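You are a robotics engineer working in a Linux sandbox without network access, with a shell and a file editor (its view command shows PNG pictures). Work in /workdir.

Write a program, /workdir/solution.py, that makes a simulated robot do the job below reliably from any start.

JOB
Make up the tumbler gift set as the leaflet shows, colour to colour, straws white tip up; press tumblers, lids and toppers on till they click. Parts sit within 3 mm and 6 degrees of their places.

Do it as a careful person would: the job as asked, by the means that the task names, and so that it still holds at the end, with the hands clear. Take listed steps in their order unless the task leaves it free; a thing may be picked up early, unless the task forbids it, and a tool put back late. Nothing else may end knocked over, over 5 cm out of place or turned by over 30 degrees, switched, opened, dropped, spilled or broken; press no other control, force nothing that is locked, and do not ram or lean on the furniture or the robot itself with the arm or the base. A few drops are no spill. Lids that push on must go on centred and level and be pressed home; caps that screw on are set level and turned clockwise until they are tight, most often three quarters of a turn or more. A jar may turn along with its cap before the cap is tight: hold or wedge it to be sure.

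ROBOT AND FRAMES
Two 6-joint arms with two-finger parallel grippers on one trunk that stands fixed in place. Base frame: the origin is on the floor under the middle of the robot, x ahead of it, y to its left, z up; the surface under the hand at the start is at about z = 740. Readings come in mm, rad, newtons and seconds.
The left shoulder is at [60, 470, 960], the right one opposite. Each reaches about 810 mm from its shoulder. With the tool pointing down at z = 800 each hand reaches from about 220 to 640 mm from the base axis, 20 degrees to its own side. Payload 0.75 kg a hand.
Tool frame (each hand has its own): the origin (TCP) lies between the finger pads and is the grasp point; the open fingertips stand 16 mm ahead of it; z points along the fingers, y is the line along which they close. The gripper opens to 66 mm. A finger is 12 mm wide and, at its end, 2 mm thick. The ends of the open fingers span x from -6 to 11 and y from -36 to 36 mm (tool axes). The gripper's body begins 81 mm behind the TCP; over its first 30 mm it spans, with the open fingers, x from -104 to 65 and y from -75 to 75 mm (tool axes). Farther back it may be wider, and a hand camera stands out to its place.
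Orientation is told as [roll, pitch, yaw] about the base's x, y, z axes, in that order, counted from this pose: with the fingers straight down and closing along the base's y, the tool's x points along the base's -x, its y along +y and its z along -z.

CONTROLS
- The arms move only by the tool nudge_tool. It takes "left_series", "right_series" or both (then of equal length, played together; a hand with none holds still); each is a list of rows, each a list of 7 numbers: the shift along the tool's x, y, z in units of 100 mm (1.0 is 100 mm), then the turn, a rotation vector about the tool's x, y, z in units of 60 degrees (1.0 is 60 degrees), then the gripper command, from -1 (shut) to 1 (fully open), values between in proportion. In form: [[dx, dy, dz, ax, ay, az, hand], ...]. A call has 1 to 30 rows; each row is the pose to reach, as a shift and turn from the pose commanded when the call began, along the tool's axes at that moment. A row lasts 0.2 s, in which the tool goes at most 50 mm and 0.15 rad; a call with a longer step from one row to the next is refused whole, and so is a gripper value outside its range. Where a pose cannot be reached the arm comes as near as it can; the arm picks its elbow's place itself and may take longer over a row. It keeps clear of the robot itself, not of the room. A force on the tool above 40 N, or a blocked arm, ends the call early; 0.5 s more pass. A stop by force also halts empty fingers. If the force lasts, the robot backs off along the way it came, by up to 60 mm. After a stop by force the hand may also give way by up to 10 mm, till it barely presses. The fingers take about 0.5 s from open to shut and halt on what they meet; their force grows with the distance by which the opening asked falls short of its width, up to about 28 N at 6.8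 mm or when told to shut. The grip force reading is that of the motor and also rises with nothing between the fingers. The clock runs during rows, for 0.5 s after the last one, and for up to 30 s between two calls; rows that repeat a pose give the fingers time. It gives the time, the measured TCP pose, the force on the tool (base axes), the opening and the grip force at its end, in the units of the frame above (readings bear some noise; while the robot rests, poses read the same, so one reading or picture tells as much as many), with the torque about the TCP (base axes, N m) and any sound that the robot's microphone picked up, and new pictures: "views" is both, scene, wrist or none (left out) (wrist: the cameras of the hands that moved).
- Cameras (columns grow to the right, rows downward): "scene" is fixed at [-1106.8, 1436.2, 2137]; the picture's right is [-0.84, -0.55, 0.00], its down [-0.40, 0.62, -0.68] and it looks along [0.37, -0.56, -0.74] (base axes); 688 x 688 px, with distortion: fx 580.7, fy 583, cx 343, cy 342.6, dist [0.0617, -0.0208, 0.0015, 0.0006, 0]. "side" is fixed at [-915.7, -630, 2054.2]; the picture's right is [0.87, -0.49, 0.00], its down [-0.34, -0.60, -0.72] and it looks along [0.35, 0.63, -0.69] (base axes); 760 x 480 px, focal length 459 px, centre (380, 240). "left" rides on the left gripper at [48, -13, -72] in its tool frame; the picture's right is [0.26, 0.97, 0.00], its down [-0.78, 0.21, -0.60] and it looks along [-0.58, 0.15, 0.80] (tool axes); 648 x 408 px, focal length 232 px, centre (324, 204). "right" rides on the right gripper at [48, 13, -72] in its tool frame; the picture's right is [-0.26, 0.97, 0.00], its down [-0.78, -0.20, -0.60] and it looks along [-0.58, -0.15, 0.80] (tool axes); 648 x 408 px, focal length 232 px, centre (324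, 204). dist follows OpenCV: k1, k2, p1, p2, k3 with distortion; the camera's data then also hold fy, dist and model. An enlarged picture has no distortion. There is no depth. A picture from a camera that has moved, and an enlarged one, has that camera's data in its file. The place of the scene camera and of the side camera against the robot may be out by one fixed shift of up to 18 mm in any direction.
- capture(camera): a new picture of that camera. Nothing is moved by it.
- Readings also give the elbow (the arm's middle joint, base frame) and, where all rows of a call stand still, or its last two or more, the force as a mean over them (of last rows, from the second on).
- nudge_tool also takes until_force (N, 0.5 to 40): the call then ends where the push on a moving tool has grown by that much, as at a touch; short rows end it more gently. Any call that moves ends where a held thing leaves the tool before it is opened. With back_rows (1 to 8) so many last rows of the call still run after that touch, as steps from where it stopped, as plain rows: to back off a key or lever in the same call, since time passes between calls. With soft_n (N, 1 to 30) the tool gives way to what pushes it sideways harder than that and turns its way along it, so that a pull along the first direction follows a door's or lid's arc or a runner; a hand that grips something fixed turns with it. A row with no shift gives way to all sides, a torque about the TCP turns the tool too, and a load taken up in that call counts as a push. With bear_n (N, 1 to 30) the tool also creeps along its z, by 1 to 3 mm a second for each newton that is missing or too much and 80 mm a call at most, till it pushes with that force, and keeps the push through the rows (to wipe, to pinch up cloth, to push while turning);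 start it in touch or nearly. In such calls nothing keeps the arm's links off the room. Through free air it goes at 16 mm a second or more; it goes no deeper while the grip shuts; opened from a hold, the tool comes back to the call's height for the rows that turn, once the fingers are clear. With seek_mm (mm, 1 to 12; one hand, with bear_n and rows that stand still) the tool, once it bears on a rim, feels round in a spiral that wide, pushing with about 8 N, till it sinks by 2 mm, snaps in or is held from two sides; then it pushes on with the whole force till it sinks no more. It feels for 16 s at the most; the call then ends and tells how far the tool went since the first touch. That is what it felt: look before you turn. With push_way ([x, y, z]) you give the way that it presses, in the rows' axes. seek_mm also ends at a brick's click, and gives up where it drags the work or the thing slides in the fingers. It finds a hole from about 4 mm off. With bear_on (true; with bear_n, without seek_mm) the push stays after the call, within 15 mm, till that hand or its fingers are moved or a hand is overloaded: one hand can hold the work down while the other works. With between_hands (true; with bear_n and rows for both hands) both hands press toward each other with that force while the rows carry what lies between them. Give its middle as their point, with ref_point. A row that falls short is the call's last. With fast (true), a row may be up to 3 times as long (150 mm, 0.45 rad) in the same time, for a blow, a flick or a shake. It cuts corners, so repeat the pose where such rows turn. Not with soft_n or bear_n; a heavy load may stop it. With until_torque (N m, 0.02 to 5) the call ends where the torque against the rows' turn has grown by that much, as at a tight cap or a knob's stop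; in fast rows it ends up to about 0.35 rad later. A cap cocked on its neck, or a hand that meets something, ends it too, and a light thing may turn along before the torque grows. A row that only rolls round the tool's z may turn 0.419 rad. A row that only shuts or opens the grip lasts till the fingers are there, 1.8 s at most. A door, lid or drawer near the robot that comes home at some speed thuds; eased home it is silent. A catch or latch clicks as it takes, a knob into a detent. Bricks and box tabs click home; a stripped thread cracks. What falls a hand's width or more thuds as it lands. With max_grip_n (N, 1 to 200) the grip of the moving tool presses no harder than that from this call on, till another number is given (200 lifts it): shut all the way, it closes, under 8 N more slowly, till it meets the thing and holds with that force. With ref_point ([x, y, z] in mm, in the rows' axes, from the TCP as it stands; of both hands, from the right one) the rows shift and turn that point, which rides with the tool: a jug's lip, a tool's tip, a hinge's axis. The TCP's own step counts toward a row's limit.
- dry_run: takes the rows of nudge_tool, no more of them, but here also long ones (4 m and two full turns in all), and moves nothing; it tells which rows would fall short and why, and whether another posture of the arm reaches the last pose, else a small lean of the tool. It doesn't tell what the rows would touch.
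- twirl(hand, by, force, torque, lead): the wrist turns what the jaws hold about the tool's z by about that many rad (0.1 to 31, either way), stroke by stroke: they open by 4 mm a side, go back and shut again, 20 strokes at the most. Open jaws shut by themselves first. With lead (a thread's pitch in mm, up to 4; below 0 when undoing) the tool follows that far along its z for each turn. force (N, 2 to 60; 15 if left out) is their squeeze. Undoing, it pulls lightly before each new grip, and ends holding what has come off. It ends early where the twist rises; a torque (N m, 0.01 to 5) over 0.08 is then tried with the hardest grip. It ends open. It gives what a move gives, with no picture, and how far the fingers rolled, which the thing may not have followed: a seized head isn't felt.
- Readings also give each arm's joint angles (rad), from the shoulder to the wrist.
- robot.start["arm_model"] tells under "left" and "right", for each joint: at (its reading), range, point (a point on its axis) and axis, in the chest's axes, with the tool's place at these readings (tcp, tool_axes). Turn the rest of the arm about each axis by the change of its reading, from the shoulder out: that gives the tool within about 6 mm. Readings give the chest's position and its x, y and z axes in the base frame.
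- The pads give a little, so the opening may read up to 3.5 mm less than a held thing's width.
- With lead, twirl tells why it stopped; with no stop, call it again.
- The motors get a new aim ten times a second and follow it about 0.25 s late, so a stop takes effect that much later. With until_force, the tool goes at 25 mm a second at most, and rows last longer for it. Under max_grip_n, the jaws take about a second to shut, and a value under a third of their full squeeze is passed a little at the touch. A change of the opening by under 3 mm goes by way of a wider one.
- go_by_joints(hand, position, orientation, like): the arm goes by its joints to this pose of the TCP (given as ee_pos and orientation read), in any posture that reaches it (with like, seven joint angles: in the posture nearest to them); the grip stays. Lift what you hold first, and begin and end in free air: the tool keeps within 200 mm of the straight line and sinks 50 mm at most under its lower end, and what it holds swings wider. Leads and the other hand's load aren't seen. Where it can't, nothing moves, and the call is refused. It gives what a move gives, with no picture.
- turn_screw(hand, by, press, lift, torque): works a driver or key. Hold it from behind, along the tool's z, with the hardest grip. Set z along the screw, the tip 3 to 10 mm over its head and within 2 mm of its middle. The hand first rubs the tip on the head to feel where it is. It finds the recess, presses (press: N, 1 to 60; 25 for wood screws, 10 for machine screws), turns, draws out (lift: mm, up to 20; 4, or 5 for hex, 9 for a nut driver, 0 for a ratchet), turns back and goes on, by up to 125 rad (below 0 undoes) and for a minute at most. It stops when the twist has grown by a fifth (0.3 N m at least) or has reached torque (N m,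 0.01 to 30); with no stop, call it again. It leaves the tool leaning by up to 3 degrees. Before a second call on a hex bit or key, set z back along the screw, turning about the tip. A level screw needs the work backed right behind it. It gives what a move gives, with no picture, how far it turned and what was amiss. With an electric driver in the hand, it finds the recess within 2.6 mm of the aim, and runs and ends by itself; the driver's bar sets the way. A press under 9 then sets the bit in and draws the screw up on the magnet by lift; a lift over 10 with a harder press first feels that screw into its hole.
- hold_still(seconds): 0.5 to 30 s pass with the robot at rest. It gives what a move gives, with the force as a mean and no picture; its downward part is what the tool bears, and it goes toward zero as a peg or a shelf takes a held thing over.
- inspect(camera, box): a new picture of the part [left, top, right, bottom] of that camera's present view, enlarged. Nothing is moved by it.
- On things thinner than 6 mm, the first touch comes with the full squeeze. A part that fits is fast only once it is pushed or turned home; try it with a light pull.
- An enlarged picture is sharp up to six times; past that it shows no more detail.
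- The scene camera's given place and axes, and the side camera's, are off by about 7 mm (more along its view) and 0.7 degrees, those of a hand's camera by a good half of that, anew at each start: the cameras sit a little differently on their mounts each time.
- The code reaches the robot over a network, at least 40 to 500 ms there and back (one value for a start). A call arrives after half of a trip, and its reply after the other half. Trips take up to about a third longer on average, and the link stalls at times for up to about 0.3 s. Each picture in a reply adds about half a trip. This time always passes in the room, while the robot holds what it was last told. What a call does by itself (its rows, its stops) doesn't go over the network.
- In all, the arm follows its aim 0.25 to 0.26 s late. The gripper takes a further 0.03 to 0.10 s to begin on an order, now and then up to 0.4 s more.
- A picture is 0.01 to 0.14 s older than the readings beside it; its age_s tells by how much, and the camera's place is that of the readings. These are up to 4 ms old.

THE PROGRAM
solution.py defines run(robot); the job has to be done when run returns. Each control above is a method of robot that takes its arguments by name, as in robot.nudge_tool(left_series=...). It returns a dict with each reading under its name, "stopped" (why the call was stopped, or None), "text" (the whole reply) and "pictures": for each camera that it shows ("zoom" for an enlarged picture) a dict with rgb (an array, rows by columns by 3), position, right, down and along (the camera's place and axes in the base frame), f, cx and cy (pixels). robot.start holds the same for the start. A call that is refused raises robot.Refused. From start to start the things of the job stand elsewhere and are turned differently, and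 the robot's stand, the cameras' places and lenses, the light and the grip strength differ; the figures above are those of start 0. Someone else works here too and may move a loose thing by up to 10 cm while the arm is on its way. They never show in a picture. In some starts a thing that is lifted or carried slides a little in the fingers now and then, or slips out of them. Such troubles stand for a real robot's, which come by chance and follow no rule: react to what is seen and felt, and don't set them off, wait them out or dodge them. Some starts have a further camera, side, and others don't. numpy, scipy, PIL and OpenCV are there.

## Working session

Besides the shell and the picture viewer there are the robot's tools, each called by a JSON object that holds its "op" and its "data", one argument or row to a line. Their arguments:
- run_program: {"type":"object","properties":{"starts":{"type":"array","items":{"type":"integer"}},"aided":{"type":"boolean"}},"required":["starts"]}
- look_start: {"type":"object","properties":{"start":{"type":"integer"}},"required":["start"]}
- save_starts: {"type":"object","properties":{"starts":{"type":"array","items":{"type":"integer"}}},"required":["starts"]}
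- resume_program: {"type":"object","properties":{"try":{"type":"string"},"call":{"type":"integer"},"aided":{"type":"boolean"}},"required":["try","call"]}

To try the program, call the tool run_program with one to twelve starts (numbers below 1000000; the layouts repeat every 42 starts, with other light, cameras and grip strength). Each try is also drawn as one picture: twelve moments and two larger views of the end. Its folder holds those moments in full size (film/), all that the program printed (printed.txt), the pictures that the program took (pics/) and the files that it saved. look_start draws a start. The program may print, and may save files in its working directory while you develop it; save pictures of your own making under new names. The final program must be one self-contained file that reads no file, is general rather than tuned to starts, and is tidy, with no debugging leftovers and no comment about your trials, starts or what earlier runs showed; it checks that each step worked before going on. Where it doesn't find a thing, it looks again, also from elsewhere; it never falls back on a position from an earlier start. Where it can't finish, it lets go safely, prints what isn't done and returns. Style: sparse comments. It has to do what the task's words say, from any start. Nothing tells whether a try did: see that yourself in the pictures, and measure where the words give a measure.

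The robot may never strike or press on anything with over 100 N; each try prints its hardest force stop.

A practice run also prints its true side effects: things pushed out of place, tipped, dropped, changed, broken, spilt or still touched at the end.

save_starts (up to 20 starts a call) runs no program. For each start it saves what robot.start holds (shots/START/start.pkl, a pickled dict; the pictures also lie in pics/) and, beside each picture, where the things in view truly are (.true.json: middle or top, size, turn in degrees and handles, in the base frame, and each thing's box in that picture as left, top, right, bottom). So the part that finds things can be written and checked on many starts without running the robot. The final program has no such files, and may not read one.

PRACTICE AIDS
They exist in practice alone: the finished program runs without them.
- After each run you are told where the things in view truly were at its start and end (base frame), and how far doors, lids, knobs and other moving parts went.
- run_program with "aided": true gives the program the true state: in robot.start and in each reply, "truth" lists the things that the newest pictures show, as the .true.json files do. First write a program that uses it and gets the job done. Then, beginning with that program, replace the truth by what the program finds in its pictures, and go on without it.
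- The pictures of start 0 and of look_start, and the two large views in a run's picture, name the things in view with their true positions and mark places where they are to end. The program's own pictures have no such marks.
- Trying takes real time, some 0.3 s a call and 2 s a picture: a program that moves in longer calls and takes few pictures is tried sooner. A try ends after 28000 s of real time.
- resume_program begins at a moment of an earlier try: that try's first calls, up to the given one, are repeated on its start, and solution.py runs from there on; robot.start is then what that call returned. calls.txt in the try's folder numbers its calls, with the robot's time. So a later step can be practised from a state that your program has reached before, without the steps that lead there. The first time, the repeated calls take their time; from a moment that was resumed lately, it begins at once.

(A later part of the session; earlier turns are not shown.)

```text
28 l 0.18 ststa 206 0.88 0 | pulid 15 1.00 0 | tetum 36 0.97 0 | piboo 35 1.00 0 | telid 10 0.80 0 | teboo 18 0.94 0
29 l 0.15 ststa 208 0.90 0 | piboo 36 0.97 0 | tetum 21 0.90 0 | teboo 30 0.87 0
30 l 0.12 ststa 202 0.93 0 | piboo 37 0.97 0 | teboo 30 0.87 0
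31 l 0.13 ststa 191 0.86 0 | piboo 39 0.97 0 | teboo 31 0.94 0
32 l 0.15 ststa 206 0.89 1 | tetum 22 0.91 1 | piboo 35 0.97 0 | teboo 29 0.86 0
33 l 0.15 ststa 206 0.86 0 | pulid 9 1.00 0 | tetum 27 0.89 0 | piboo 35 0.97 0 | teboo 26 1.00 0
34 r 0.22 ststa 232 0.87 2 | puboo 16 1.00 0 | pulid 24 0.92 0 | telid 21 0.95 0 | pilid 30 0.97 0 | piboo 15 1.00 0 | tetum 40 0.70 1 | teboo 9 0.78 0 | putop 37 0.76 2
35 r 0.15 ststa 236 0.83 2 | puboo 34 1.00 0 | pulid 30 0.93 0 | teboo 23 0.70 0 | piboo 19 0.95 2
36 r 0.22 ststa 205 0.91 0 | pitop 9 0.78 1 | puboo 43 1.00 0 | pulid 32 0.91 0 | telid 38 0.92 0 | pilid 27 0.96 0 | piboo 25 1.00 1 | tetum 59 0.86 2 | testr 26 0.31 0!!
37 r 0.12 ststa 162 0.93 1 | pulid 26 0.88 1
38 r 0.15 ststa 205 0.90 1 | pilid 43 0.98 1 | puboo 25 1.00 0 | putop 39 0.85 2 | pulid 30 0.87 0
39 r 0.14 ststa 204 0.84 0 | pitop 15 0.87 0 | puboo 39 1.00 0 | pulid 16 1.00 1
40 r 0.13 ststa 208 0.90 1 | puboo 42 1.00 1 | pulid 24 0.83 0
41 r 0.19 ststa 218 0.90 1 | puboo 22 1.00 0 | telid 23 0.91 0 | pilid 30 1.00 0 | piboo 28 1.00 1 | tetum 19 0.95 1 | teboo 25 0.84 0
42 r 0.18 ststa 205 0.88 1 | puboo 19 1.00 0 | telid 27 0.85 0 | pulid 21 0.90 0 | pilid 30 0.97 0 | testr 44 0.52 0 | piboo 23 1.00 1 | putop 22 1.00 2
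43 r 0.14 ststa 182 0.91 1 | puboo 8 1.00 1 | pulid 30 0.97 0 | putop 39 0.85 2
44 r 0.17 ststa 225 0.80 0 | pulid 17 0.82 0 | pilid 37 0.97 0 | piboo 15 1.00 0 | tetum 30 0.77 1 | putop 21 0.95 2
45 r 0.21 ststa 232 0.92 0 | telid 26 0.88 0 | pilid 33 1.00 0 | putop 38 0.84 2 | piboo 29 1.00 0
46 r 0.29 ststa 206 0.91 0 | puboo 20 1.00 0 | pulid 14 1.00 0 | telid 27 0.93 0 | tetum 62 0.82 1 | piboo 30 0.90 0 | pilid 28 1.00 0 | teboo 24 0.71 0
47 r 0.23 ststa 150 0.90 1 | pilid 12 0.92 2 | puboo 25 1.00 1 | pulid 30 0.83 0 | putop 40 0.88 2
48 r 0.27 ststa 221 0.90 0 | telid 35 0.89 1 | puboo 18 1.00 0 | pilid 38 0.95 0 | pulid 15 1.00 1 | testr 38 0.39 0!! | putop 12 0.92 0
49 r 0.25 ststa 185 0.89 0 | telid 13 1.00 0 | puboo 34 1.00 0 | pilid 46 0.98 0 | pulid 31 0.87 0 | putop 38 0.87 1
50 r 0.30 ststa 210 0.88 0 | puboo 25 1.00 0 | telid 33 0.79 0 | pustr 39 0.46 1 | pulid 9 0.89 0 | pistr 44 0.55 0 | pilid 8 1.00 0 | tetop 37 0.78 1
51 r 0.22 ststa 206 0.91 0 | pitop 40 0.55 9 | puboo 36 1.00 1 | pulid 18 0.83 0
52 r 0.27 ststa 220 0.83 1 | telid 32 0.72 1 | pilid 24 0.88 0 | pistr 60 0.58 0 | piboo 19 1.00 1 | teboo 31 0.90 0 | tetop 16 0.88 4
53 r 0.26 ststa 175 0.94 1 | puboo 34 1.00 0 | telid 34 0.91 0 | pulid 32 0.97 0 | pistr 24 0.17 1!! | pilid 27 1.00 0 | testr 56 0.64 0
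54 r 0.20 ststa 181 0.91 1 | puboo 35 1.00 1 | pulid 28 0.89 0
55 r 0.25 ststa 189 0.96 1 | puboo 28 1.00 0 | telid 17 0.82 1 | pulid 29 0.93 0 | pilid 34 0.97 0 | putop 38 0.89 0
56 r 0.22 ststa 180 0.87 0 | puboo 26 1.00 0 | pulid 33 0.85 0 | teboo 23 0.61 0
57 r 0.22 ststa 185 0.87 1 | puboo 29 1.00 0 | pulid 33 0.85 0 | teboo 23 0.57 0
58 r 0.23 ststa 210 0.88 1 | puboo 33 1.00 0 | pulid 32 0.88 0 | teboo 23 0.57 0
59 r 0.23 ststa 221 0.89 1 | puboo 37 0.97 0 | pulid 28 0.86 0 | teboo 23 0.57 0 | piboo 11 1.00 0
60 r 0.23 ststa 221 0.88 0 | puboo 36 1.00 0 | pulid 32 0.84 0 | teboo 23 0.61 0 | piboo 10 1.00 0
61 r 0.23 ststa 209 0.88 1 | puboo 35 1.00 0 | pulid 32 0.81 0 | teboo 23 0.70 0
62 r 0.22 ststa 187 0.87 0 | puboo 31 1.00 0 | pulid 33 0.85 0 | teboo 23 0.61 0
63 r 0.21 ststa 168 0.85 0 | puboo 26 1.00 0 | pulid 33 0.88 0 | teboo 22 0.68 1
64 r 0.21 ststa 159 0.91 0 | puboo 19 1.00 0 | pulid 34 0.94 0 | teboo 15 0.73 1
65 r 0.19 ststa 166 0.92 1 | puboo 8 1.00 0 | pulid 36 0.83 0
66 r 0.22 ststa 174 0.86 0 | puboo 20 1.00 0 | pulid 33 0.94 0 | teboo 20 0.65 0
67 r 0.21 ststa 177 0.87 1 | puboo 22 1.00 0 | pulid 33 0.85 0 | teboo 21 0.81 0
stand [-1.77  0.7   0.03] [-0.09 -0.  ] [0.5  0.53 0.1 ]
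pink boot [-2.13  1.08 -1.12] [0.13 0.25] [0.6  0.56 0.27]
teal boot [-1.81  1.31 -0.97] [0.04 0.51] [0.59 0.58 0.26]
purple boot [-1.65  0.52 -0.79] [0.09 0.54] [0.51 0.51 0.16]
pink tumbler [-1.46  4.13 -5.41] [-1.01  1.68] [0.82 1.   0.78]
teal tumbler [-2.59  1.13 -1.48] [-0.09 -0.23] [0.63 0.55 0.31]
purple tumbler [-3.86  1.61  0.34] [ 0.16 -0.03] [2.09 1.6  2.  ]
pink lid [-1.32  1.05  0.21] [0.2  0.12] [0.65 0.61 0.38]
teal lid [-1.57  0.66 -0.62] [ 0.58 -0.65] [0.59 0.54 0.29]
purple lid [-2.03  0.42 -1.22] [0.23 0.07] [0.52 0.51 0.18]
pink straw [-1.12  1.43  0.  ] [ 0.02 -0.31] [1.19 1.39 2.5 ]
teal straw [-0.36  0.5   0.  ] [0.1  0.05] [2.04 1.64 2.5 ]
purple straw [ 0.98 -2.53 -0.01] [-0.19 -0.21] [1.72 3.34 2.5 ]
pink topper [-1.67  1.12  1.24] [-0.64 -2.74] [0.55 0.54 0.26]
teal topper [-1.12  2.44  1.77] [ 0.26 -0.67] [1.11 1.36 1.2 ]
purple topper [-2.48  1.84  1.95] [ 3.7  -1.25] [0.85 0.72 0.57]
[-0.06  0.36 -0.29 -0.49  1.27  2.13] [-0.02  0.01  0.17  0.01] [-5.52 -0.81  1.59  0.11 -0.05  0.32]
[-0.22 -0.25  0.15  0.88  0.21  4.37] [-0.   -0.01  0.12  0.  ] [-1.43 -1.63  4.31 -0.08  0.14  0.06]
```

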